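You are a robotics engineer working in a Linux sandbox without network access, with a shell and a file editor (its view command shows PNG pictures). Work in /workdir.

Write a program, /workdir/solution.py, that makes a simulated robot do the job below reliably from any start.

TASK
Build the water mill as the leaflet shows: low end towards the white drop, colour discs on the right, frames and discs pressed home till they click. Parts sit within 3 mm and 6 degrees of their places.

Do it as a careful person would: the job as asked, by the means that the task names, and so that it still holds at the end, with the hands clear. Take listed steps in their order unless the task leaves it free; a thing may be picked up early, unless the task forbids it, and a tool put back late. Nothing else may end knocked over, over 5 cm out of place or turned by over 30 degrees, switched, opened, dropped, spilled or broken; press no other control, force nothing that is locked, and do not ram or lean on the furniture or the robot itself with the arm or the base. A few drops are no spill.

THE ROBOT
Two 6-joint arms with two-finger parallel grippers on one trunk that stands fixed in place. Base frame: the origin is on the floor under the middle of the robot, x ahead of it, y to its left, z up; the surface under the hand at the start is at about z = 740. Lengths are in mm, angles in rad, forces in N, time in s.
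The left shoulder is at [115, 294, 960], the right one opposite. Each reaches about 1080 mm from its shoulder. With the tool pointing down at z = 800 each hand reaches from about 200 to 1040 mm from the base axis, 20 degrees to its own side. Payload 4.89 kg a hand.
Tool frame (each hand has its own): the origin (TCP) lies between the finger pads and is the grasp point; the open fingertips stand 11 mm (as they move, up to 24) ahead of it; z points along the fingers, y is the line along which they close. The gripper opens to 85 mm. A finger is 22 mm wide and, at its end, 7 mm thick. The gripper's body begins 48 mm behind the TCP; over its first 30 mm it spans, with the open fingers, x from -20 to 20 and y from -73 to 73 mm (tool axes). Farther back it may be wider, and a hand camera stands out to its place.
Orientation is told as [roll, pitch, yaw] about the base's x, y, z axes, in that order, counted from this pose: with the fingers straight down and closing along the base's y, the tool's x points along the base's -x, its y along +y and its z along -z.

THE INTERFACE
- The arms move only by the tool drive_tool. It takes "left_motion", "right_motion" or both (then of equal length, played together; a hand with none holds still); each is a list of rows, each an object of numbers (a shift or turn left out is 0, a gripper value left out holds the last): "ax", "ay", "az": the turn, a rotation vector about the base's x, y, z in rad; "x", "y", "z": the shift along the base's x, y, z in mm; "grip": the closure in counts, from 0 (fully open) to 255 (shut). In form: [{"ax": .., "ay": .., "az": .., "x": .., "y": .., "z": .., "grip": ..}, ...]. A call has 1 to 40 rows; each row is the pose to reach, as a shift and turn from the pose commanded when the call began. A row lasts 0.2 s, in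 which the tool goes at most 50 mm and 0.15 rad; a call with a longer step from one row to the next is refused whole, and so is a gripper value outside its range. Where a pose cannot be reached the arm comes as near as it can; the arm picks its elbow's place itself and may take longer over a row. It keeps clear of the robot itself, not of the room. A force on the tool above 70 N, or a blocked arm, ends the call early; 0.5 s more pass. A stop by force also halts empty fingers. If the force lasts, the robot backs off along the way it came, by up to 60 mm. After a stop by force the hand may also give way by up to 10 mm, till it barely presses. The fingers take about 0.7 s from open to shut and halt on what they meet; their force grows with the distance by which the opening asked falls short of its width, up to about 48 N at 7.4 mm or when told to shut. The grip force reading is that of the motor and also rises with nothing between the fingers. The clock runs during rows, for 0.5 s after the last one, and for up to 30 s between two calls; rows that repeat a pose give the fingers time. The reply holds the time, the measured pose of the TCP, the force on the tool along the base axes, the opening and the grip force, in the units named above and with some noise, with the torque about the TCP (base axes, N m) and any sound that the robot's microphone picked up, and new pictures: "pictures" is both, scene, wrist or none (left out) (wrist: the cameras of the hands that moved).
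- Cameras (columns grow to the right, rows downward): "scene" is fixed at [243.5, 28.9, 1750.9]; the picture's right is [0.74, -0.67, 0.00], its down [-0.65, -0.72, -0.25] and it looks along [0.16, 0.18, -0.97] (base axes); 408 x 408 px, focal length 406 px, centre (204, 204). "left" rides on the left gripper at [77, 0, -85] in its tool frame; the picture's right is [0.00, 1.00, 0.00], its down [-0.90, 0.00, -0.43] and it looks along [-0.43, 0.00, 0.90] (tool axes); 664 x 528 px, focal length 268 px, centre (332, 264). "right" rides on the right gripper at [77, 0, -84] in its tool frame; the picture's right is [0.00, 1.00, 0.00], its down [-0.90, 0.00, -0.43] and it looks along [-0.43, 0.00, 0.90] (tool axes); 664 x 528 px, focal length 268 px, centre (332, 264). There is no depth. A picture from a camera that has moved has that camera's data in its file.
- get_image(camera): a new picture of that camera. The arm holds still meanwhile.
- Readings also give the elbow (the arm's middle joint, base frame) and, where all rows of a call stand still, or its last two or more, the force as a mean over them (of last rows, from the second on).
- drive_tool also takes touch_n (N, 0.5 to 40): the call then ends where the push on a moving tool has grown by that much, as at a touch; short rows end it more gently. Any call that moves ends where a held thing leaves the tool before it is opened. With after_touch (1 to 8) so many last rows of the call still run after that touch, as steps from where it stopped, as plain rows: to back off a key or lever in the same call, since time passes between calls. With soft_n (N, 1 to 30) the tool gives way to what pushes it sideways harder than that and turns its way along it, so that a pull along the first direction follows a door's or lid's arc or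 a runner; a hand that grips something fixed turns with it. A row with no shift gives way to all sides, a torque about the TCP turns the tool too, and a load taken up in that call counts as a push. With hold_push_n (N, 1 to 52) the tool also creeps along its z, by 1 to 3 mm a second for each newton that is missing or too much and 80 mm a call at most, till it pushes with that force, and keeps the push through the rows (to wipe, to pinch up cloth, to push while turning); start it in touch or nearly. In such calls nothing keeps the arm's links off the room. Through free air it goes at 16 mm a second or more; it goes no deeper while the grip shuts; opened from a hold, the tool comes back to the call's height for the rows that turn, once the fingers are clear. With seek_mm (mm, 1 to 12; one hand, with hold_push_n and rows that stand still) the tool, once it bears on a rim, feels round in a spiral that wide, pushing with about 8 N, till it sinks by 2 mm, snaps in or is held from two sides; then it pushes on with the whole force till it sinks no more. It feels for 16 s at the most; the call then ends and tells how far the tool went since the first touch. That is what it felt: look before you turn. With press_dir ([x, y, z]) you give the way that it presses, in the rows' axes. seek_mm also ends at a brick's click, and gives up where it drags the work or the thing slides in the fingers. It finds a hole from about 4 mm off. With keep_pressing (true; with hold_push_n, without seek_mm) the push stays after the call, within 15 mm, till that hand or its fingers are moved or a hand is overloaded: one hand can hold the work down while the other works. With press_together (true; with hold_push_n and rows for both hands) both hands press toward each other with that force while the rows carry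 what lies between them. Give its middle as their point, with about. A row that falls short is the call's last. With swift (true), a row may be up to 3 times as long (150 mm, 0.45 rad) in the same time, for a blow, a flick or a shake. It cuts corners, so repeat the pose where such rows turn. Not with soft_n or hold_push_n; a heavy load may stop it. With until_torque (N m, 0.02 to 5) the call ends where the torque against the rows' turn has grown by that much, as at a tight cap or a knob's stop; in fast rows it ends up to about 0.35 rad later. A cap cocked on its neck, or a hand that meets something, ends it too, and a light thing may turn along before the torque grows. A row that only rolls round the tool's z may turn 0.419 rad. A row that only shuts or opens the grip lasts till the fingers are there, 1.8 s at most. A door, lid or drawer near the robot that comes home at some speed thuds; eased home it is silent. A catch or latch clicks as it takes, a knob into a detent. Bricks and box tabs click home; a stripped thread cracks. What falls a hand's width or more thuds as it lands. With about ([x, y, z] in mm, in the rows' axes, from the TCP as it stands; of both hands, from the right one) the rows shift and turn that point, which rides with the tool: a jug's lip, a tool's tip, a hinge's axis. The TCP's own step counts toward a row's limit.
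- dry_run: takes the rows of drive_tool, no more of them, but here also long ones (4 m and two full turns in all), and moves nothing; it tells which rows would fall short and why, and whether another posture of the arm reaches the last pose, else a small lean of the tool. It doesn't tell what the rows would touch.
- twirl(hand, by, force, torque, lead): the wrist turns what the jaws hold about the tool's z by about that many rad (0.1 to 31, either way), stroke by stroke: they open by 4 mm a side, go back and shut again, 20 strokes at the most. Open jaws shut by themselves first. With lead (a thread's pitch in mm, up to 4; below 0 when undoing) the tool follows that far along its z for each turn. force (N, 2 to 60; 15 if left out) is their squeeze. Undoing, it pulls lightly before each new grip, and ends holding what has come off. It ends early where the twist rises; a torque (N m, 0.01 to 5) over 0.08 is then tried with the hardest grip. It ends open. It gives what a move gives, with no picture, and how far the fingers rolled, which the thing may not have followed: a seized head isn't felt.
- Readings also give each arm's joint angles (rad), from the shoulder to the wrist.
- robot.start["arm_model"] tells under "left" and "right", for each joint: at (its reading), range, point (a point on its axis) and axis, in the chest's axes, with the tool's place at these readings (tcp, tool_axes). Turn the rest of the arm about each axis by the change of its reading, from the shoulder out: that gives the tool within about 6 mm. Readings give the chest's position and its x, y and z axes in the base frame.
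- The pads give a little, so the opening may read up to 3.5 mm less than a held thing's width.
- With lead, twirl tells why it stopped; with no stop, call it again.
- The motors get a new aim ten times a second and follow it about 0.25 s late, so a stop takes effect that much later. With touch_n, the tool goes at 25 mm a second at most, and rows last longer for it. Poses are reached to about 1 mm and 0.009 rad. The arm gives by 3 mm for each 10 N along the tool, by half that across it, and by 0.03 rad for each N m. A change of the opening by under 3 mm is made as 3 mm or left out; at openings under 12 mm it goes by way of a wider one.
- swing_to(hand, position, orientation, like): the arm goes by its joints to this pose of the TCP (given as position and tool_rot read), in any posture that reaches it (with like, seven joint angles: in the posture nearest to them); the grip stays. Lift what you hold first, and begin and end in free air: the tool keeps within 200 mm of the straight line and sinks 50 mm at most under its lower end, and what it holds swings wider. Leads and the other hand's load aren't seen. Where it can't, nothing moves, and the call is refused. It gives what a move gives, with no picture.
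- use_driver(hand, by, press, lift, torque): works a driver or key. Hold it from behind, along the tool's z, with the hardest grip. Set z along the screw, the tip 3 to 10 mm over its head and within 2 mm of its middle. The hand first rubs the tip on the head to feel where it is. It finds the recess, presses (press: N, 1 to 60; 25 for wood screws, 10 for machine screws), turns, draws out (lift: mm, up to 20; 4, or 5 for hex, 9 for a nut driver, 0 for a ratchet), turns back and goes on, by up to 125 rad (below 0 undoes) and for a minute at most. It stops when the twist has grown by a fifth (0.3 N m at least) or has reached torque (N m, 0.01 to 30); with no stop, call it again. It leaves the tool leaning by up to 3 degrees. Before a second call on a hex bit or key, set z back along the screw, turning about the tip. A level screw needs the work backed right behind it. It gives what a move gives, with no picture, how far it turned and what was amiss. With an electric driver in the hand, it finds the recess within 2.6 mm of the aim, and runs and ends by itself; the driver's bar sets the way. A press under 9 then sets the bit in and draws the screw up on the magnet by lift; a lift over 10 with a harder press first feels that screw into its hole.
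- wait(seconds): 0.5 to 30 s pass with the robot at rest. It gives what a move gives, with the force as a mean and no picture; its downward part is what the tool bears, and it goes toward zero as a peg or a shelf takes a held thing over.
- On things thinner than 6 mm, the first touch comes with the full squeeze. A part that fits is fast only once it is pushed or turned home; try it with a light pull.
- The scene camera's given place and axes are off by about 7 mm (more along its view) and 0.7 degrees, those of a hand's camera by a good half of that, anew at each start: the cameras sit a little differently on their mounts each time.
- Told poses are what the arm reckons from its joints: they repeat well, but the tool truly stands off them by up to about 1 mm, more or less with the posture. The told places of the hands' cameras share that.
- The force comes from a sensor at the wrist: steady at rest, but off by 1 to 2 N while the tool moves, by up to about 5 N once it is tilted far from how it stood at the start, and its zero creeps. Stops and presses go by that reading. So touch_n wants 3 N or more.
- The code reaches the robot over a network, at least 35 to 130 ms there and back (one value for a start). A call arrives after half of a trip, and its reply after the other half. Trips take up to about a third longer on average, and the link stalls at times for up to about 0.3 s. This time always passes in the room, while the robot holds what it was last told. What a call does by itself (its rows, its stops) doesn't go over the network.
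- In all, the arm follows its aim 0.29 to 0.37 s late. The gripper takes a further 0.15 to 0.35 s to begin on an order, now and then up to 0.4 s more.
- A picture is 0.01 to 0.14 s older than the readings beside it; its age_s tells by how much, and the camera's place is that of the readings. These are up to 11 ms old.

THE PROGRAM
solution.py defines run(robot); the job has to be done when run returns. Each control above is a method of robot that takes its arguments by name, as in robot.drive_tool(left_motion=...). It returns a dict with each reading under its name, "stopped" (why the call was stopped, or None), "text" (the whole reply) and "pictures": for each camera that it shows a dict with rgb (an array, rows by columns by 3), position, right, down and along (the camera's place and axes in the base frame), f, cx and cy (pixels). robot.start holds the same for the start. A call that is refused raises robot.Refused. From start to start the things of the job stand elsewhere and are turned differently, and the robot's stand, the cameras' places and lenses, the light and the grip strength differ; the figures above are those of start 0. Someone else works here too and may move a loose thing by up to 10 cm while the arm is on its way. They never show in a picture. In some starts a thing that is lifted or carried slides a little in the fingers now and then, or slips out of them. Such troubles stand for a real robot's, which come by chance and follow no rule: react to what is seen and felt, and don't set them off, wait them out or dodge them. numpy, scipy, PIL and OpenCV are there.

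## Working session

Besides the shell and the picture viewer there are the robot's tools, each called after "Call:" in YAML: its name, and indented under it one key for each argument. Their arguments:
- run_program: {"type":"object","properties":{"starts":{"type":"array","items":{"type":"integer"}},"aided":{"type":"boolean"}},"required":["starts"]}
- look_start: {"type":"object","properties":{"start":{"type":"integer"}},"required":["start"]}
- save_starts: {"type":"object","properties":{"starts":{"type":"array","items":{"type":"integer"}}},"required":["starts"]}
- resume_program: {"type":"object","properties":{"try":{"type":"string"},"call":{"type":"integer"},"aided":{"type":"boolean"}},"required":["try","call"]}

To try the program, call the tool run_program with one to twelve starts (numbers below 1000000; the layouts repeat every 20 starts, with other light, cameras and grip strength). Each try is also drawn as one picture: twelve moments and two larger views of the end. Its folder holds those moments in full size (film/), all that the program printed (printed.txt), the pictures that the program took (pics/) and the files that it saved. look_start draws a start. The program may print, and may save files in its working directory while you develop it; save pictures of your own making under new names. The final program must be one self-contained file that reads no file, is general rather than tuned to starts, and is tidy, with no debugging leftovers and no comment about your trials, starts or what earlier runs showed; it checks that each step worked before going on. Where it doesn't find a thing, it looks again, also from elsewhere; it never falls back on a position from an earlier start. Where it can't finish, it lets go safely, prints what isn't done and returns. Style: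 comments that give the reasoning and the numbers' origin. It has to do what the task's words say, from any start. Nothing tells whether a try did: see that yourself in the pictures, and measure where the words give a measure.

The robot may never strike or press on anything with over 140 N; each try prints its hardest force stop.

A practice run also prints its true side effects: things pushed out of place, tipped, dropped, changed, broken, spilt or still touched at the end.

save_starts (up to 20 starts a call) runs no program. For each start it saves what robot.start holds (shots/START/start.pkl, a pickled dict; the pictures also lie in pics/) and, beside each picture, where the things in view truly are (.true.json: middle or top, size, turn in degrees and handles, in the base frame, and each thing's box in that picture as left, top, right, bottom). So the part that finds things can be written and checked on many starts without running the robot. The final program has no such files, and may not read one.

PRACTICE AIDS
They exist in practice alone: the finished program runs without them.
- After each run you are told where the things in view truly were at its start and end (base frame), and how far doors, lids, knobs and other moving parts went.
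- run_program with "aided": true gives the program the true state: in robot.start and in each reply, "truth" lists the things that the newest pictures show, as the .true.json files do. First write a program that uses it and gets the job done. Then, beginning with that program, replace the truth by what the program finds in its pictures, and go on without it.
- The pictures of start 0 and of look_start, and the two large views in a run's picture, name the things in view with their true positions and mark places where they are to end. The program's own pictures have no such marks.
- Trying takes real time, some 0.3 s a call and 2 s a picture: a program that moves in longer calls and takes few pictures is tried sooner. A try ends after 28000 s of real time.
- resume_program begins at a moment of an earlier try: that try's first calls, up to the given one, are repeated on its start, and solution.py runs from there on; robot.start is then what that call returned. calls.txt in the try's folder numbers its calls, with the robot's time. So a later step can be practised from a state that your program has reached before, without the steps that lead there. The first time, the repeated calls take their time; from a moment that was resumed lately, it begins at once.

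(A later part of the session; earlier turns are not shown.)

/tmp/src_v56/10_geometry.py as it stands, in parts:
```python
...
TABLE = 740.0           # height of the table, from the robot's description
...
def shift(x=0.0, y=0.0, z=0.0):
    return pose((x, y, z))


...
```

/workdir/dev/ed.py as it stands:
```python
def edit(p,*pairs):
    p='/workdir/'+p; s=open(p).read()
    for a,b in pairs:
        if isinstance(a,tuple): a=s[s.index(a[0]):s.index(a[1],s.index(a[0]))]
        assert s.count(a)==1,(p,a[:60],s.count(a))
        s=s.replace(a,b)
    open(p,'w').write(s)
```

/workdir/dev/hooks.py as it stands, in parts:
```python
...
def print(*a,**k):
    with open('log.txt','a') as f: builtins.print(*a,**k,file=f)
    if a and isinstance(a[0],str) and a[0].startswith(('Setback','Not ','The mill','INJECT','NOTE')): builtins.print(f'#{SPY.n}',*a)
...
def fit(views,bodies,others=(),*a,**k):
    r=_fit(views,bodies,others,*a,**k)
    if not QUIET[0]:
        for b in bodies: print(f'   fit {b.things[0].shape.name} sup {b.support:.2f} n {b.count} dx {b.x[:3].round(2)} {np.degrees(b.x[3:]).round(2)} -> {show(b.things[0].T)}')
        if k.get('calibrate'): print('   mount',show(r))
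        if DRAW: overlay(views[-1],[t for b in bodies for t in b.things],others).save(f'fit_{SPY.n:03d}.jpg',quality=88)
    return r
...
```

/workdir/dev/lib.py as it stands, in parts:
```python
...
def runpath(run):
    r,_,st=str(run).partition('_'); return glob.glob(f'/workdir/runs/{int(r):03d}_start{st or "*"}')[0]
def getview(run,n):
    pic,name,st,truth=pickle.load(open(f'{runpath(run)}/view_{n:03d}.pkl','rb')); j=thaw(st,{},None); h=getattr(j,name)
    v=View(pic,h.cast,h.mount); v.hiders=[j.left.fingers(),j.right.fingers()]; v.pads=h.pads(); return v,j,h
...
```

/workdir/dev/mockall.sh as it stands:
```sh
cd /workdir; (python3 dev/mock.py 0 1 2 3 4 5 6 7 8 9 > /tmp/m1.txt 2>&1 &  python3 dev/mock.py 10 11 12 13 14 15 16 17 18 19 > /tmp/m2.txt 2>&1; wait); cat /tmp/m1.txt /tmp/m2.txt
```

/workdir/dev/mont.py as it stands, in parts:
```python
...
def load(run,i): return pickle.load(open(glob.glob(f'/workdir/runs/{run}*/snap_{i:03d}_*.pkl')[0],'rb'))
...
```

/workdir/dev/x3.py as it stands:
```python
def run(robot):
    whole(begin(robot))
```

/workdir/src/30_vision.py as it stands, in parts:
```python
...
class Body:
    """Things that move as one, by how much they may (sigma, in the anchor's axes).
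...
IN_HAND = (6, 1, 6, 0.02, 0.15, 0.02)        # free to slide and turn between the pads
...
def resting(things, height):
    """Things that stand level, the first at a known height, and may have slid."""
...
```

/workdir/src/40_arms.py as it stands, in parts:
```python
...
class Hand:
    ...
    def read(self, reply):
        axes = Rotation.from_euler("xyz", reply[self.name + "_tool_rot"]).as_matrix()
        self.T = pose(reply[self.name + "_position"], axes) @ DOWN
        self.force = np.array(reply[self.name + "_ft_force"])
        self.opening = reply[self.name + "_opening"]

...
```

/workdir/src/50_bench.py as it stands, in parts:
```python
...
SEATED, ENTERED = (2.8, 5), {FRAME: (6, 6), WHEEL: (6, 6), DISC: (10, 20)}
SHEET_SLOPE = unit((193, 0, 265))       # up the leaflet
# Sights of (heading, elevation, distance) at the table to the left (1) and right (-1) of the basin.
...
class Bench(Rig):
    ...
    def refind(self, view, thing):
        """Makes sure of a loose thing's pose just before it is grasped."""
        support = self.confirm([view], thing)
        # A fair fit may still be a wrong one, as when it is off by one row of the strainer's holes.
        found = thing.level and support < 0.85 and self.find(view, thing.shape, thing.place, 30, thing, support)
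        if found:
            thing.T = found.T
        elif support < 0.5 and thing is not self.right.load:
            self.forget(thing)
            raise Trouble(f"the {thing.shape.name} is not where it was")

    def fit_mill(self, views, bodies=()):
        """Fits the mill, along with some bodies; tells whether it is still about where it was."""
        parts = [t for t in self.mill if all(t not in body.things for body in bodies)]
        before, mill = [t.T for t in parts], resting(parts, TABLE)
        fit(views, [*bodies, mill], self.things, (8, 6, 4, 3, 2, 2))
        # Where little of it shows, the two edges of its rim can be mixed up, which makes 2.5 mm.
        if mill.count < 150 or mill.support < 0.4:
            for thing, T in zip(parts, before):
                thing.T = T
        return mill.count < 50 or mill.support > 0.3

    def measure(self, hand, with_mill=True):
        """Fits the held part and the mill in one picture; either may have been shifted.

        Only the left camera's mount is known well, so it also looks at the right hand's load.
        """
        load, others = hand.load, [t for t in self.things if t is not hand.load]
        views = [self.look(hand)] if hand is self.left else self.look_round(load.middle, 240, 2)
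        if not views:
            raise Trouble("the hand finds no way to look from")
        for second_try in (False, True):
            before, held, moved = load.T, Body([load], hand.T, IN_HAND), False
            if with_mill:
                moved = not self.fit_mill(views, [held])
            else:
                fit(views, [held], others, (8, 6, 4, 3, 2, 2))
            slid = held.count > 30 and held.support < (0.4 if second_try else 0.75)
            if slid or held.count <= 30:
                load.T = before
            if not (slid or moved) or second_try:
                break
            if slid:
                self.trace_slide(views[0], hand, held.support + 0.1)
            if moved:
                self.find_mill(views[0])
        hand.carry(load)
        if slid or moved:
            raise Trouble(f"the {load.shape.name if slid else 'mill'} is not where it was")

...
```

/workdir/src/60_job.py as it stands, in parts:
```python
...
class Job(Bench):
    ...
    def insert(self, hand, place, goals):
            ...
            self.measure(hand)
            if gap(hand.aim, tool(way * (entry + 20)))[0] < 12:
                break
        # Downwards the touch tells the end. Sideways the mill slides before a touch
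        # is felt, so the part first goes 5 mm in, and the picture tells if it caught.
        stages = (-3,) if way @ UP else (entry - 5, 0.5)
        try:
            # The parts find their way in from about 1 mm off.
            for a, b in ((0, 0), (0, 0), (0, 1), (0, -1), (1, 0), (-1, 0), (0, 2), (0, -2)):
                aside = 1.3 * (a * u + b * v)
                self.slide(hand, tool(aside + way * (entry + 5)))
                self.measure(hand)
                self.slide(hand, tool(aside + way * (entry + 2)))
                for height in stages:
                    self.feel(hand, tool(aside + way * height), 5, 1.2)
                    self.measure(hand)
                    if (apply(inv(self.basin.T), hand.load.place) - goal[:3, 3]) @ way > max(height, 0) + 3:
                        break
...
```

```bash
cd /workdir && cp -r src /tmp/src_v57 && python3 - <<'EOF'
exec(open('dev/ed.py').read())
edit('src/50_bench.py',
('''SHEET_SLOPE = ''','''GONE = 0.32     # a part that has gone has less support than this; one in deep shade has little more
SHEET_SLOPE = '''),
('''        elif support < 0.5 and thing is not self.right.load:''','''        elif support < (0.5 if thing.level else GONE) and thing is not self.right.load:'''),
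(('''    def fit_mill(self''','''    def measure(self'''),
'''    def fit_mill(self, views, bodies=(), in_doubt=False):
        """Fits the mill, along with some bodies; tells whether it is still about where it was.

        If too little of it shows to tell, it is taken to be there, unless its place is `in_doubt`.
        """
        parts = [t for t in self.mill if all(t not in body.things for body in bodies)]
        before, mill = [t.T for t in parts], resting(parts, TABLE)
        fit(views, [*bodies, mill], self.things, (8, 6, 4, 3, 2, 2))
        # Where little of it shows, the two edges of its rim can be mixed up, which makes 2.5 mm.
        if mill.count >= 150 and mill.support >= 0.4:
            return True
        for thing, T in zip(parts, before):
            thing.T = T
        return not in_doubt and (mill.count < 50 or mill.support > (0.2 if mill.count < 150 else 0.3))

'''),
('''        for second_try in (False, True):
            before, held, moved = load.T, Body([load], hand.T, IN_HAND), False
            if with_mill:
                moved = not self.fit_mill(views, [held])
''','''        moved = False
        for second_try in (False, True):
            before, held = load.T, Body([load], hand.T, IN_HAND)
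            if with_mill:
                moved = not self.fit_mill(views, [held], in_doubt=moved)
'''),
('(0.4 if second_try else 0.75)','(GONE if second_try else 0.75)'))
edit('src/60_job.py',
('''            for a, b in ((0, 0), (0, 0), (0, 1), (0, -1), (1, 0), (-1, 0), (0, 2), (0, -2)):
''','''            for a, b in ((0, 0), (0, 0), (0, 1), (-1, 0), (0, -1), (1, 0),
                         (-1, 1), (1, -1), (1, 1), (-1, -1), (0, 2), (0, -2)):
'''))
EOF
cat > dev/t1.py <<'EOF'
exec(open('dev/lib.py').read())
import re
rng=np.random.default_rng(0)
for run in ('57_100','56_86','56_91','56_99','57_104'):
    L=open(runpath(run)+'/log.txt').read().split('\n')
    n=[int(L[i-2].split()[0][1:]) for i,l in enumerate(L) if re.match(r'   fit basin sup \S+ n \d\d ',l) and 'look' in L[i-2]]
    if not n: continue
    out=[]
    for k in range(14):
        v,j,h=getview(run,n[0]); a=rng.uniform(0,6.28); d=rng.uniform(25,80)
        S=shift(d*np.cos(a),d*np.sin(a))
        for t in j.mill: t.T=S@t.T
        m=resting(j.mill,TABLE); fit([v],[Body([h.load],h.T,IN_HAND),m],j.things,(8,6,4,3,2,2)); out.append((m.count,round(m.support,2)))
    print(run,n[0],out)
EOF
python3 dev/t1.py
```

```text
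57_100 56 [(119, np.float64(0.09)), (114, np.float64(0.08)), (138, np.float64(0.06)), (122, np.float64(0.07)), (169, np.float64(0.09)), (113, np.float64(0.12)), (128, np.float64(0.16)), (90, np.float64(0.39)), (146, np.float64(0.0)), (132, np.float64(0.05)), (111, np.float64(0.04)), (114, np.float64(0.01)), (122, np.float64(0.03)), (101, np.float64(0.0))]
57_104 60 [(93, np.float64(0.0)), (116, np.float64(0.05)), (204, np.float64(0.0)), (124, np.float64(0.09)), (215, np.float64(0.13)), (104, np.float64(0.13)), (122, np.float64(0.15)), (125, np.float64(0.22)), (249, np.float64(0.03)), (186, np.float64(0.08)), (129, np.float64(0.0)), (82, np.float64(0.21)), (109, np.float64(0.12)), (132, np.float64(0.11))]
```

```bash
cd /workdir && grep -nE "Setback|INJECT|RECOG|TAKE|=====" runs/057_start90/log.txt | cut -c1-170; echo; grep -nE "Setback|INJECT|RECOG|TAKE|=====" runs/057_start98/log.txt | cut -c1-170; grep -E "fit basin" runs/057_start98/log.txt | awk '{print $4,$6,$(NF-6),$(NF-5),$(NF-4),$NF}' | tr '\n' ';' | cut -c1-3500
```

```text
35:===== first frame cpu 6
44:   TAKE frame [636.6 449.5 748.5] [-0.06  0.02  0.4 ] lean in part 55 dir [ 0.    0.82 -0.57] world [-0.01  0.82 -0.57] w26.4
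65:===== first frame cpu 7
79:===== second frame cpu 8
87:   TAKE frame [636.3 506.7 748.6] [0.02 0.03 0.42] lean in part 55 dir [ 0.    0.82 -0.57] world [-0.01  0.82 -0.57] w26.4
89:INJECT drop of frame at [630. 406. 815.]
92:Setback: injected.
109:   RECOGNISED frame 3 views near [636. 507. 836.] None
117:   RECOGNISED frame 3 views near [737. 291. 798.] [708.5 299.6 770.6] [99.2   0.52 86.82]
126:===== second frame cpu 14
127:   TAKE frame [708.5 299.6 770.6] [99.2   0.52 86.82] None
135:   TAKE frame [709.4 299.5 771. ] [99.27  0.45 86.79] lean in part 90 dir [ 0. -1. -0.] world [-0.16  0.   -0.99] w17.3
149:   TAKE frame [ 649.7  -21.3 1120.6] [ 135.77  -12.17 -148.57] lean in part 135 dir [-0.71  0.    0.71] world [ 0.24  0.73 -0.64] w12
168:   TAKE frame [ 496.9 -123.2 1026.5] [-100.71  -61.51  -18.37] lean in part 55 dir [ 0.    0.82 -0.57] world [ 0.36 -0.87 -0.33] w26.4
193:===== second frame cpu 18
207:===== lower wheel cpu 19
215:   TAKE wheel [ 578.8 -107.8  785.7] [ 0.18  0.   -3.98] lean in part 0 dir [ 0.  0. -1.] world [ 0.  0. -1.] w44.8
236:===== upper wheel cpu 21
243:   TAKE wheel [ 678.9 -115.3  785.7] [ 0.12  0.   -4.03] lean in part 15 dir [ 0.26  0.   -0.97] world [ 0.26 -0.02 -0.97] w44.8
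264:===== lower disc cpu 23
272:   TAKE disc [494.8 369.3 744.2] [-0.03  0.    0.  ] lean in part 55 dir [ 0.    0.82 -0.57] world [-0.    0.82 -0.57] w48.0
298:===== lower disc cpu 27
322:===== upper disc cpu 28
329:   TAKE disc [494.5 469.2 744.1] [-0.03  0.   -0.  ] lean in part 55 dir [ 0.    0.82 -0.57] world [-0.    0.82 -0.57] w48.0
355:===== upper disc cpu 33
376:===== bridge cpu 34
384:   TAKE bridge [633.  351.2 744.8] [ 0.08 -0.11 90.18] lean in part 0 dir [ 0.  0. -1.] world [-0.  0. -1.] w34
405:===== hopper cpu 36
412:   TAKE hopper [486.  -35.8 748.3] [ 0.03 -0.03 -4.21] lean in part 0 dir [ 0.  0. -1.] world [ 0.  0. -1.] w56
414:INJECT drop of hopper at [486. -36. 983.]
417:Setback: injected.
442:   RECOGNISED hopper 3 views near [486. -36. 784.] [497.3 -35.5 776.5] [-78.13  84.76 -79.31]
445:===== hopper cpu 45
453:   TAKE hopper [498.1 -36.4 776.5] [-81.22  84.74 -82.49] lean in part 48 dir [ 0.74  0.   -0.67] world [-0.66 -0.05 -0.75] w2
546:Setback: the hopper does not go into its place.
574:   RECOGNISED hopper 3 views near [620. 370. 771.] [584.5 374.3 754.1] [ 1.32 71.07 -4.48]
577:===== hopper cpu 61
586:   TAKE hopper [585.  374.9 753.8] [ 1.52 71.1  -4.24] lean in part 12 dir [ 0.21  0.   -0.98] world [-0.85  0.09 -0.51] w2
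657:===== strainer cpu 67
664:   TAKE strainer [ 477.7 -165.4  744.9] [ 0.01 -0.04 -1.11] lean in part 0 dir [ 0.  0. -1.] world [ 0.  0. -1.] w14
666:INJECT drop of strainer at [ 478. -166.  937.]
669:Setback: injected.
696:   RECOGNISED strainer 3 views near [ 478. -165.  763.] [ 484.4 -164.3  745. ] [0.   0.   3.96]
698:===== strainer cpu 76
706:   TAKE strainer [ 484.5 -164.2  744.9] [ 0.01 -0.08  3.85] lean in part 12 dir [ 0.21  0.   -0.98] world [ 0.21  0.01 -0.98] w14

35:===== first frame cpu 6
44:   TAKE frame [554.3 467.7 748.3] [ 0.03  0.05 -1.64] lean in part 55 dir [ 0.    0.82 -0.57] world [ 0.02  0.82 -0.57] w26.4
65:===== first frame cpu 7
78:===== second frame cpu 8
86:   TAKE frame [556.2 524.5 748.5] [-0.02  0.04 -1.45] lean in part 55 dir [ 0.    0.82 -0.57] world [ 0.02  0.82 -0.57] w26.4
88:INJECT drop of frame at [556. 490. 815.]
91:Setback: injected.
108:   RECOGNISED frame 3 views near [556. 525. 836.] None
116:   RECOGNISED frame 3 views near [521. 406. 798.] [523.4 477.3 768.2] [71.36  1.64 -1.93]
125:===== second frame cpu 16
134:   TAKE frame [523.9 476.8 768.5] [71.56  1.56 -1.91] lean in part 45 dir [ 0.   -0.71 -0.71] world [-0.01  0.45 -0.89] w26.4
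157:===== second frame cpu 19
171:===== lower wheel cpu 19
179:   TAKE wheel [ 465.3 -107.4  785.7] [0.16 0.   0.5 ] lean in part 0 dir [ 0.  0. -1.] world [-0.  0. -1.] w44.8
200:===== upper wheel cpu 22
207:   TAKE wheel [ 565.1 -106.4  785.5] [0.12 0.   0.6 ] lean in part 0 dir [ 0.  0. -1.] world [-0.  0. -1.] w44.8
240:===== lower disc cpu 25
247:   TAKE disc [410.  392.3 744.1] [-0.03  0.   -0.  ] lean in part 55 dir [ 0.    0.82 -0.57] world [-0.    0.82 -0.57] w48.0
249:INJECT drop of disc at [445. 292. 886.]
252:Setback: injected.
276:   RECOGNISED disc 3 views near [410. 392. 752.] None
285:   RECOGNISED disc 3 views near [459. 252. 753.] [458.9 256.  753.8] [29.56 -1.65 -1.09]
288:===== lower disc cpu 34
313:   TAKE disc [465.  253.1 754.3] [29.64 -1.61 -1.06] lean in part 55 dir [ 0.   -0.82 -0.57] world [ 0.02 -0.43 -0.9 ] w48.0
315:Setback: the disc has left the fingers.
341:   RECOGNISED disc 3 views near [465. 249. 761.] None
350:   RECOGNISED disc 3 views near [471. 167. 783.] [475.1 166.1 771.6] [-168.97  -51.37   -8.68]
353:===== lower disc cpu 43
354:   TAKE disc [475.1 166.1 771.6] [-168.97  -51.37   -8.68] None
362:   TAKE disc [475.1 166.8 771.7] [-168.97  -51.37   -8.68] lean in part 150 dir [-0.5   0.    0.87] world [ 0.37  0.11 -0.92] w48.0
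377:   TAKE disc [550.9  42.5 962. ] [-126.58  -31.7  -160.04] lean in part 90 dir [-0.87  0.5  -0.  ] world [ 0.39  0.46 -0.8 ] w16.0
396:   TAKE disc [ 476.   -29.6 1009.3] [-27.74 -10.2  -88.21] lean in part 55 dir [ 0.79  0.21 -0.57] world [-0.05 -0.89 -0.46] w48.0
423:===== lower disc cpu 51
447:===== upper disc cpu 52
454:   TAKE disc [413.5 492.2 744. ] [-0.04  0.    0.  ] lean in part 55 dir [ 0.    0.82 -0.57] world [-0.    0.82 -0.57] w48.0
457:INJECT drop of disc at [522. 263. 967.]
460:Setback: injected.
483:   RECOGNISED disc 3 views near [413. 492. 752.] None
493:   RECOGNISED disc 3 views near [528. 296. 753.] [525.5 281.3 770.2] [-66.03 -67.9   64.45]
496:===== upper disc cpu 61
497:   TAKE disc [525.5 281.3 770.2] [-66.03 -67.9   64.45] None
505:   TAKE disc [526.2 280.6 770.5] [-66.   -67.9   64.43] lean in part 90 dir [-0.97  0.26 -0.  ] world [-0.16 -0.08 -0.98] w16.0
529:   TAKE disc [ 474.9  -39.4 1017.2] [ 56.83 -63.26 132.78] lean in part 90 dir [-0.5  -0.87 -0.  ] world [ 0.06  0.63 -0.77] w16.0
558:   TAKE disc [ 535.1   25.9 1056.9] [  9.13 -17.17 166.84] lean in part 55 dir [-0.21  0.79 -0.57] world [-0.13 -0.87 -0.48] w48.0
585:===== upper disc cpu 71
609:===== bridge cpu 71
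617:   TAKE bridge [548.5 367.7 744.8] [ 0.05 -0.13 88.33] lean in part 0 dir [ 0.  0. -1.] world [-0.  0. -1.] w34
639:===== hopper cpu 73
646:   TAKE hopper [365.8 -43.6 748.3] [ 0.01 -0.02  0.51] lean in part 0 dir [ 0.  0. -1.] world [ 0.  0. -1.] w56
667:===== strainer cpu 76
675:   TAKE strainer [ 369.5 -173.3  745. ] [-0.   -0.05  3.59] lean in part 0 dir [ 0.  0. -1.] world [ 0.  0. -1.] w14
0.94 2333 [536.6 165.4 739.6] ];0.92 419 -> [537.1 165.4 -5.19];0.90 384 [536.8 165.4 739.4] -5.22];0.83 398 [536.8 165.3 739.3] -5.21];0.91 418 -> [536.8 165.5 -5.21];0.92 627 [538.8 163.7 739.7] -5.08];0.94 1769 [538.8 164.4 738.9] -5.09];0.98 206 163.5 739.9] [ ];0.95 227 163.7 740. ] -5.06];0.91 347 [538.7 163.2 739.9] -5.27];0.96 377 -> [538.7 163.6 -5.05];0.98 650 -> [540.4 163.7 -5.23];0.88 361 -> [540.3 164.8 -5.17];0.87 375 -> [540.2 164.9 -5.11];0.83 373 -> [540.1 164.7 -5.38];0.91 484 -> [540.1 164.7 -5.26];0.90 539 -> [539.6 164.7 -5.42];0.87 542 -> [539.8 164.5 -5.43];0.83 550 [539.3 164.6 739.7] ];0.83 550 [539.3 164.6 739.7] ];0.85 555 [539.1 164.7 739.5] ];0.85 2685 [539.2 164.8 739. -5.49];0.86 2097 -> [539.2 164.7 -5.44];0.87 2116 [539.2 164.8 739. -5.53];0.84 2732 -> [549.8 166.6 3.38];0.87 2123 -> [550. 166.6 3.62];0.88 2145 [549.9 166.7 739. 3.55];0.90 400 -> [551.9 163.9 4.95];0.88 408 -> [551.7 163.8 5.08];0.90 397 -> [551.7 163.7 5.15];0.90 398 [551.8 163.9 740. 5.07];0.87 506 [551.7 164.1 740. 4.99];0.85 2688 -> [553.2 162.3 4.92];0.86 2165 -> [553.2 162.3 4.99];0.86 2137 [553.2 162.4 739. 4.89];0.96 517 -> [552.1 163. 4.81];0.92 526 -> [552.4 163. 4.76];0.91 522 -> [552.3 162.7 4.84];0.91 515 -> [552.2 162.7 4.86];0.94 599 [552. 162.6 739.7] ];0.88 554 -> [553.4 162.3 4.89];0.85 523 -> [553.7 162.3 4.84];0.86 503 -> [552.5 162.1 4.78];0.87 492 -> [552.5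 162.1 4.75];0.87 575 [552.3 161.3 740. 4.71];0.87 581 161.4 740. ] ];0.85 608 [552. 161.5 740. 4.78];0.85 702 -> [552. 161.7 4.81];0.86 566 -> [552.2 162.2 4.75];0.86 554 -> [552.4 162. 4.79];0.88 660 -> [552.5 161.9 4.73];0.89 607 [552.6 162.1 740. 4.73];0.91 2958 -> [552.6 161.6 4.79];0.90 3312 -> [552.5 161.6 4.78];0.91 2853 -> [552.4 161.6 4.79];0.90 3073 -> [552.4 161.7 4.79];0.89 3083 -> [552.5 161.6 4.79];
```

```bash
cd /workdir && sed -n 286,316p runs/057_start98/log.txt | cut -c1-190; echo; sed -n 445,490p runs/057_start90/log.txt | cut -c1-170;  sed -n 577,656p runs/057_start90/log.txt | cut -c1-150 | grep -E "fit hopper|touch"
```

```text
   fit strainer sup 1.00 n 199 dx [-0.24 -0.01  0.32] [-0.    0.    0.01] -> [ 369.7 -173.1  745.3] [-0.    0.    3.61]
== checkpoint 193 after call 193
===== lower disc cpu 34
#195 t317.6 l 2r g63  p[442.6, 279.9, 894.0] F[-0.1, -0.3, 1.0] M[0.08, 0.03, 0.01] o64.0  
#196 t322.5 l 20r g63  p[448.7, 251.6, 894.2] F[-0.2, 0.1, 1.0] M[0.02, 0.03, 0.03] o64.0  
#197 t324.5 l 5r g63  p[448.5, 251.5, 822.7] F[-0.5, -0.3, 1.4] M[0.09, -0.01, 0.07] o64.0  
#198 look left
   fit disc sup 0.86 n 107 dx [0.56 0.19 0.  ] [-0.02  0.   -0.  ] -> [458.3 256.1 753.7] [29.58 -1.65 -1.08]
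#199 t326.0 l 2r  p[449.8, 251.6, 812.4] F[-0.5, -0.2, 1.7] M[0.1, 0.02, 0.05] o64.0  
#200 t328.4 l 8r {'touch_n': 8} p[454.9, 253.3, 777.6] F[-0.5, -0.4, 1.9] M[0.14, 0.03, 0.07] o64.0  
#201 t334.4 l 2r g255  p[455.7, 253.4, 781.6] F[-2.1, -0.1, 13.1] M[0.0, 0.22, -0.21] o52.5  
#202 t336.6 l 2r g63  p[456.1, 253.3, 781.4] F[-0.6, -0.4, 1.3] M[0.1, 0.0, 0.07] o64.5  
#203 t338.2 l 4r  p[448.5, 252.2, 822.5] F[-0.1, -0.3, 0.8] M[0.05, 0.04, 0.0] o64.5  
#205 t339.7 l 2r g63  p[448.5, 252.2, 822.3] F[-0.5, -0.7, 1.0] M[0.12, 0.01, 0.04] o64.5  
#206 look left
   fit disc sup 0.85 n 104 dx [-3.   -3.25  0.01] [-0.04  0.02 -0.01] -> [461.9 253.5 754.2] [29.61 -1.62 -1.07]
#207 t341.1 l 2r  p[453.1, 249.1, 812.9] F[-0.2, -0.6, 2.0] M[0.15, 0.06, 0.05] o64.5  
#208 t343.5 l 8r {'touch_n': 8} p[459.1, 250.0, 778.3] F[0.2, 0.0, 1.9] M[0.07, 0.1, 0.02] o64.5  
#209 t349.5 l 2r g255  p[459.5, 250.3, 780.9] F[-2.2, 0.8, 11.6] M[-0.09, 0.32, -0.38] o52.0  
#210 t351.5 l 2r g63  p[459.5, 250.5, 781.1] F[0.0, -0.6, 1.6] M[0.14, 0.08, 0.05] o64.0  
#211 t353.1 l 4r  p[451.6, 249.4, 822.2] F[-0.1, -0.6, 1.0] M[0.11, 0.06, 0.03] o64.0  
#213 t356.2 l 9r g63  p[459.6, 250.4, 823.3] F[-0.1, -0.3, 1.3] M[0.09, 0.03, 0.05] o64.0  
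#214 look left
   fit disc sup 0.82 n 101 dx [-3.14 -0.36  0.01] [-0.03  0.01 -0.01] -> [465.  253.1 754.3] [29.64 -1.61 -1.06]
#215 t357.7 l 2r  p[463.0, 249.8, 813.5] F[-0.8, -0.4, 1.5] M[0.12, -0.05, 0.11] o64.0  
#216 t360.1 l 8r {'touch_n': 8} p[464.2, 250.1, 778.5] F[-0.6, -0.8, 1.7] M[0.19, -0.05, 0.08] o64.0  
#217 t362.4 l 2r g255  p[464.2, 250.5, 780.3] F[-1.7, -0.8, 7.2] M[0.13, -0.03, 0.04] o50.5  
   TAKE disc [465.  253.1 754.3] [29.64 -1.61 -1.06] lean in part 55 dir [ 0.   -0.82 -0.57] world [ 0.02 -0.43 -0.9 ] w48.0
#218 t364.4 l 5r  p[464.3, 249.8, 796.9] F[-0.4, -0.4, -2.1] M[0.21, 0.1, 0.07] o50.8 stopped in row 4 (left hand): the held thing left the tool; the commanded pose is now the measured one 
Setback: the disc has left the fingers.
#220 t369.5 l 20r  p[435.8, 172.1, 1110.3] F[0.2, 0.5, 1.0] M[-0.06, 0.07, -0.03] o47.5  

===== hopper cpu 45
#320 t532.9 l 2r g201  p[458.3, 12.4, 959.5] F[-0.5, -0.2, 0.1] M[0.05, -0.04, 0.05] o18.0  
#321 t536.8 l 16r g201  p[606.8, -81.9, 834.1] F[3.2, 0.0, 2.9] M[0.05, 0.08, -0.09] o18.0  
#322 look left
   fit hopper sup 0.71 n 147 dx [-0.94  0.91  0.  ] [ 0.28 -0.04  0.09] -> [498.1 -36.4 776.5] [-81.22  84.74 -82.49]
#323 t538.1 l 2r  p[601.7, -83.7, 826.5] F[3.2, 0.1, 3.1] M[0.04, 0.07, -0.07] o18.0  
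#324 t540.4 l 8r {'touch_n': 8} p[578.0, -85.9, 800.2] F[3.1, 0.0, 2.7] M[0.04, 0.1, -0.09] o18.0  
#325 t542.2 l 2r g255  p[578.1, -85.8, 800.2] F[2.9, 0.2, 2.8] M[0.01, 0.07, -0.09] o2.4  
   TAKE hopper [498.1 -36.4 776.5] [-81.22  84.74 -82.49] lean in part 48 dir [ 0.74  0.   -0.67] world [-0.66 -0.05 -0.75] w2
#326 t543.9 l 5r  p[578.2, -85.7, 824.9] F[3.0, -0.3, 1.7] M[0.04, 0.14, -0.14] o2.4  
#327 look left
   fit hopper sup 0.66 n 135 dx [ 0.36 -0.09  0.18] [0.79 0.65 0.15] -> [497.3 -37.1 801.7] [-88.87  84.12 -89.76]
   search hopper [(0.85, [496.0, -38.0, 809.0], -151), (0.84, [496.0, -38.0, 809.0], -151), (0.82, [497.0, -38.0, 808.0], -143)]
   search hopper [(0.67, [498.0, -37.0, 803.0], -94)]
   search hopper [(0.67, [497.0, -37.0, 802.0], -90)]
   search hopper [(0.66, [497.0, -37.0, 801.0], -89)]
   search hopper [(0.65, [497.0, -37.0, 802.0], -91)]
   search hopper [(0.67, [497.0, -37.0, 802.0], -90)]
   search hopper [(0.66, [497.0, -37.0, 802.0], -88)]
   search hopper [(0.65, [497.0, -37.0, 802.0], -88)]
   search hopper [(0.67, [497.0, -37.0, 802.0], -88)]
   search hopper [(0.64, [497.0, -37.0, 802.0], -89)]
   fit hopper sup 0.82 n 109 dx [ 0.76 -0.28 -1.12] [-0.01 -1.22 -0.01] -> [496.9 -37.9 808.3] [-146.     81.36 -146.72]
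#328 t546.0 l 2r  p[578.0, -85.9, 835.2] F[3.2, -0.3, 2.2] M[0.05, 0.11, -0.14] o2.4  
#330 t550.7 l 18r  p[594.0, 105.8, 1062.6] F[-3.5, 2.8, -4.1] M[-0.15, -0.67, -0.19] o2.4  
#331 look left
   fit hopper sup 0.80 n 111 dx [0.94 0.31 0.12] [ 0.05 -0.11 -0.06] -> [615.1 155.  982.3] [-0.08 -0.1   1.6 ]
   fit basin sup 0.81 n 536 dx [-0.88 -0.63 -0.24] [-0.14  0.31  0.24] -> [607.9 152.9 739.8] [-0.13  0.31  1.8 ]
#332 t552.3 l 2r  p[596.2, 104.6, 1048.7] F[-3.0, 3.2, -4.0] M[-0.19, -0.61, -0.24] o2.4  
#333 look left
   fit hopper sup 0.82 n 111 dx [-0.26 -0.03 -0.12] [ 0.12 -0.02  0.15] -> [616.7 153.7 968.4] [-0.07  0.52  1.32]
   fit basin sup 0.76 n 548 dx [ 0.17  0.07 -0.11] [-0.12  0.28 -0.04] -> [608.1 153.  739.9] [-0.12  0.28  1.77]
#334 t553.8 l 2r  p[596.2, 104.5, 1045.7] F[-2.9, 3.4, -3.8] M[-0.19, -0.57, -0.26] o2.4  
#335 t555.9 l 19r {'touch_n': 5} p[595.7, 104.2, 1041.7] F[-3.1, 3.4, -2.8] M[-0.17, -0.61, -0.27] o2.4 stopped in row 7 (left hand): the force on the tool changed by as 
#336 look left
   fit hopper sup 0.87 n 101 dx [ 0.06 -0.22 -0.34] [-0.03  0.49  0.48] -> [615.6 153.9 962. ] [0.46 0.55 1.61]
   fit basin sup 0.76 n 558 dx [0.02 0.08 0.05] [-0.12  0.27 -0.05] -> [608.1 153.1 740. ] [-0.12  0.27  1.72]
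#337 t557.5 l 2r  p[595.9, 105.2, 1049.0] F[-3.1, 3.2, -4.2] M[-0.16, -0.63, -0.26] o2.4  
#338 look left
   fit hopper sup 0.81 n 111 dx [ 0.24  0.16 -0.22] [ 0.33 -0.51 -0.23] -> [616.2 153.7 968.6] [-0.43  0.16  1.45]
   fit basin sup 0.76 n 551 dx [-0.02  0.18 -0.17] [-0.1   0.28  0.  ] -> [608.1 153.3 739.8] [-0.1   0.28  1.72]
#339 t559.0 l 2r  p[595.8, 104.9, 1045.8] F[-3.0, 3.4, -4.3] M[-0.18, -0.63, -0.27] o2.4  
#340 t561.0 l 19r {'touch_n': 5} p[596.0, 105.1, 1042.1] F[-3.1, 2.5, -2.8] M[-0.16, -0.6, -0.23] o2.4 stopped in row 7 (left hand): the force on the tool changed by as m
#341 look left
   fit hopper sup 0.83 n 111 dx [ 0.28  0.2  -0.39] [0.04 0.21 0.25] -> [615.6 154.2 961.9] [-0.09  0.37  1.29]
   fit basin sup 0.74 n 567 dx [-0.02 -0.16 -0.05] [-0.13  0.24  0.02] -> [608.1 153.1 740. ] [-0.13  0.24  1.74]
   fit hopper sup 0.81 n 153 dx [ 0.66  0.61 -0.  ] [ 0.03  0.03 -0.07] -> [585.  374.9 753.8] [ 1.52 71.1  -4.24]
#403 t647.1 l 8r {'touch_n': 8} p[656.8, 317.8, 785.6] F[4.3, 0.9, 2.6] M[-0.05, 0.03, 0.07] o18.5  
   fit hopper sup 0.68 n 136 dx [-0.12 -1.21  0.36] [-0.42  0.63 -0.56] -> [584.8 374.3 779.4] [ 3.78 71.69 -2.17]
   fit hopper sup 0.68 n 136 dx [-0.12 -1.21  0.36] [-0.42  0.63 -0.56] -> [584.8 374.3 779.4] [ 3.78 71.69 -2.17]
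   fit hopper sup 0.71 n 136 dx [-0.62  0.52  1.64] [-0.34 -0.17 -0.22] -> [615.8 154.7 981.4] [ 0.05 -0.34  2.17]
   fit hopper sup 0.71 n 136 dx [-0.62  0.52  1.64] [-0.34 -0.17 -0.22] -> [615.8 154.7 981.4] [ 0.05 -0.34  2.17]
   fit hopper sup 0.67 n 136 dx [ 0.16 -0.2  -0.47] [0.03 0.02 0.15] -> [617.  154.3 969.6] [0.06 0.19 1.5 ]
   fit hopper sup 0.67 n 136 dx [ 0.16 -0.2  -0.47] [0.03 0.02 0.15] -> [617.  154.3 969.6] [0.06 0.19 1.5 ]
#414 t666.8 l 19r {'touch_n': 5} p[612.3, 105.8, 1029.9] F[-0.3, -0.6, 4.3] M[0.08, 0.02, 0.01] o2.4  
   fit hopper sup 0.65 n 133 dx [ 0.23 -0.57 -0.66] [-0.96  0.02  0.22] -> [616.6 155.1 946.3] [0.82 0.31 1.55]
   fit hopper sup 0.65 n 134 dx [ 0.22 -0.57 -0.66] [-0.96  0.02  0.22] -> [616.6 155.1 946.3] [0.82 0.31 1.55]
   fit hopper sup 0.92 n 154 dx [-1.21 -0.11  0.55] [ 0.14  1.03 -0.87] -> [615.4 154.3 946.6] [0.02 1.64 0.83]
```

```bash
cd /workdir && bash dev/mockall.sh 2>&1 | tail -25; ls runs/057_start104/ | grep cp_ | tr '\n' ' '; grep -n "checkpoint" runs/057_start104/log.txt | sed -n 8,16p; cat dev/build.py
```

```text
0 | g0 h75 l0|g0 h75 l0|g0 h183|g0 h203|g0 h163 l40 r32|g0 h218 l40 r25|g0 h202|g0 h244|g2 h298|v3 894 8s wa7 ba289 co25 ov42 ha49
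1 | g0 h140 l0|g0 h125 l0|g0 h183|g0 h188|g5 h52 l32 r40|g3 h127 l40 r40|g0 h202|g0 h244|g6 h298|v3 976 8s wa17 ba356 co11 ov45 ha52
2 | g0 h75 l0|g0 h75 l0|g0 h183|g0 h203|g0 h163 l40 r32|g0 h218 l40 r28|g0 h202|g0 h244|g0 h298|v3 909 10s wa52 ba346 co19 ov46 ha44
3 | g0 h75 l0|g0 h75 l0|g0 h183|g0 h203|g1 h163 l40 r32|g0 h218 l40 r32|g0 h202|g0 h244|g6 h298|v3 912 9s wa58 ba307 co17 ov36 ha36
4 | g0 h75 l0|g0 h75 l0|g0 h183|g0 h203|g3 h187 l40 r32|g0 h218 l40 r32|g0 h217|g0 h244|g2 h298|v3 884 8s wa25 ba341 co30 ov41 ha48
5 | g0 h75 l0|g0 h75 l0|g0 h183|g0 h203|g1 h188 l40 r32|g0 h218 l40 r32|g0 h202|g0 h244|g6 h298|v3 909 9s wa28 ba294 co28 ov40 ha43
6 | g0 h75 l0|g0 h75 l0|g0 h113|g5 h212|g0 h143 l32 r32|g0 h218 l32 r40|g0 h202|g0 h244|g6 h298|v3 908 9s wa57 ba355 co24 ov36 ha38
7 | g0 h75 l0|g0 h75 l0|g0 h163|g0 h188|g0 h163 l40 r32|g6 h218 l40 r25|g0 h217|g0 h244|g0 h298|v3 907 8s wa27 ba351 co23 ov42 ha40
8 | g0 h75 l0|g0 h75 l0|g0 h183|g0 h203|g51 h209 l40 r32|g1 h218 l32 r32|g0 h202|g0 h244|g6 h298|v3 921 9s wa52 ba314 co28 ov28 ha37
9 | g0 h75 l0|g0 h75 l0|g0 h163|g1 h204|g0 h163 l40 r32|g0 h218 l40 r25|g0 h202|g0 h244|g2 h298|v3 894 8s wa25 ba361 co27 ov47 ha54
10 | g0 h75 l0|g0 h75 l0|g0 h163|g1 h204|g0 h163 l40 r32|g0 h218 l40 r32|g0 h202|g0 h244|g2 h298|v3 892 8s wa9 ba389 co34 ov42 ha54
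11 | g0 h75 l0|g0 h75 l0|g0 h183|g0 h203|g0 h162 l40 r32|g0 h218 l40 r20|g0 h217|g0 h244|g2 h298|v3 917 9s wa62 ba308 co22 ov41 ha34
12 | g0 h75 l0|g0 h75 l0|g0 h163|g0 h188|g0 h143 l40 r32|g0 h218 l40 r25|g0 h217|g0 h244|g0 h298|v3 901 8s wa35 ba334 co22 ov36 ha38
13 | g0 h75 l0|g0 h75 l0|g0 h163|g0 h188|g0 h163 l40 r16|g0 h218 l40 r23|g0 h202|g0 h244|g0 h298|v3 901 10s wa59 ba343 co48 ov45 ha42
14 | g0 h75 l0|g0 h75 l0|g0 h163|g0 h188|g0 h143 l40 r32|g0 h218 l40 r23|g0 h217|g0 h244|g0 h298|v3 904 10s wa49 ba361 co24 ov51 ha48
15 | g0 h75 l0|g0 h75 l0|g0 h163|g0 h188|g0 h188 l40 r25|g0 h218 l40 r28|g0 h202|g0 h244|g0 h298|v3 897 12s wa51 ba344 co33 ov36 ha40
16 | g0 h75 l0|g0 h75 l0|g0 h183|g0 h203|g1 h188 l40 r25|g0 h218 l40 r25|g0 h202|g0 h244|g2 h298|v3 916 9s wa37 ba348 co33 ov46 ha52
17 | g0 h75 l0|g0 h75 l0|g0 h183|g0 h203|g80 h180 l40 r16|g4 h218 l40 r32|g0 h217|g0 h244|g2 h298|v3 918 13s wa66 ba294 co56 ov34 ha51
18 | g0 h75 l0|g0 h75 l0|g0 h163|g0 h188|g0 h143 l32 r32|g0 h218 l32 r25|g0 h217|g0 h244|g0 h298|v3 895 8s wa24 ba355 co22 ov54 ha62
19 | g0 h75 l0|g0 h75 l0|g0 h183|g0 h203|g0 h163 l20 r32|g6 h218 l40 r25|g0 h202|g0 h244|g6 h298|v3 911 8s wa44 ba321 co16 ov48 ha50
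cp_014.pkl cp_037.pkl cp_049.pkl cp_073.pkl cp_084.pkl cp_104.pkl cp_141.pkl cp_160.pkl cp_182.pkl cp_197.pkl cp_226.pkl cp_288.pkl cp_313.pkl cp_338.pkl cp_363.pkl cp_388.pkl cp_413.pkl cp_438.pkl cp_463.pkl cp_488.pkl cp_513.pkl cp_538.pkl 304:== checkpoint 160 after call 160
339:== checkpoint 182 after call 182
359:== checkpoint 197 after call 197
398:== checkpoint 226 after call 226
477:== checkpoint 288 after call 288
512:== checkpoint 313 after call 313
547:== checkpoint 338 after call 338
582:== checkpoint 363 after call 363
617:== checkpoint 388 after call 388
# python3 dev/build.py [exp.py] [checkpoint.pkl] [-v N]   (no arguments: the clean program)
import sys,glob,base64,zlib,pickle
a=sys.argv[1:]; v=1
if '-v' in a: i=a.index('-v'); v=int(a[i+1]); del a[i:i+2]
s=''.join(open(f).read() for f in sorted(glob.glob('/workdir/src/[0-9]*.py'))).rstrip()+'\n'
if a:
    st=None
    if len(a)>1:
        raw=open(glob.glob(a[1])[0],'rb').read(); st=base64.b64encode(zlib.compress(raw)).decode(); print('resume after call',pickle.loads(raw)[0])
    s+=f'\nVERBOSE={v}\nDRAW={int(v>0)}\nSTATE={st!r}\n'+open('/workdir/dev/hooks.py').read()+open(a[0]).read()+'\nrun=guarded(run)\n'
compile(s,'solution.py','exec'); open('/workdir/solution.py','w').write(s)
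```

```bash
cd /workdir && python3 dev/build.py dev/x3.py runs/057_start104/cp_288.pkl
```

```text
resume after call 288
```

Call:
resume_program:
  try: "057_start104"
  call: 288

```text
start 104: the program ran to its end; ended at 705 s after 142 calls; force stops 0; side effects: none; picture: runs/058_start104/film.png
truly, at the start (base frame, mm): mill basin middle [568.0, 155.0, 753.0], turned -90.0 degrees; paddle wheel middle [653.0, -107.0, 787.0], turned 93.0 degrees; paddle wheel middle [553.0, -106.0, 787.0], turned 93.0 degrees; yellow bridge middle [638.0, 340.0, 773.0], turned -1.0 degrees; orange hopper middle [456.0, -32.0, 784.0], turned -90.0 degrees; hopper strainer middle [457.0, -162.0, 763.0], turned -87.0 degrees; side frame middle [642.0, 496.0, 836.0], turned -91.0 degrees; colour disc middle [500.0, 461.0, 753.0], turned -66.0 degrees; side frame middle [641.0, 439.0, 836.0], turned -91.0 degrees; colour disc middle [498.0, 361.0, 753.0], turned -41.0 degrees; frame tray middle [594.0, 405.0, 752.0], turned -91.0 degrees; wheel tray middle [561.0, -98.0, 753.0], turned -90.0 degrees
truly, at the end (base frame, mm): mill basin middle [571.0, 156.0, 753.0], turned -90.0 degrees; paddle wheel middle [601.0, 148.0, 891.0], turned 0.0 degrees; paddle wheel middle [531.0, 148.0, 816.0], turned -180.0 degrees; yellow bridge middle [604.0, 156.0, 936.0], turned -90.0 degrees; orange hopper middle [579.0, 157.0, 982.0], turned -90.0 degrees; hopper strainer middle [580.0, 156.0, 1020.0], turned -90.0 degrees; side frame middle [583.0, 208.0, 835.0], turned -90.0 degrees; colour disc middle [601.0, 84.0, 891.0], turned 0.0 degrees; side frame middle [584.0, 104.0, 835.0], turned -90.0 degrees; colour disc middle [531.0, 83.0, 816.0],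 turned -180.0 degrees; mini oven door middle [627.0, -561.0, 1053.0], turned to -0.0 degrees (shut 0.0, open 88.0)
truly, parts that move: mini oven door turns from 0 (shut) to 88 (open) degrees: -0 at the start, -0 to -0 on the way, -0 at the end
#430 The mill is built.
```

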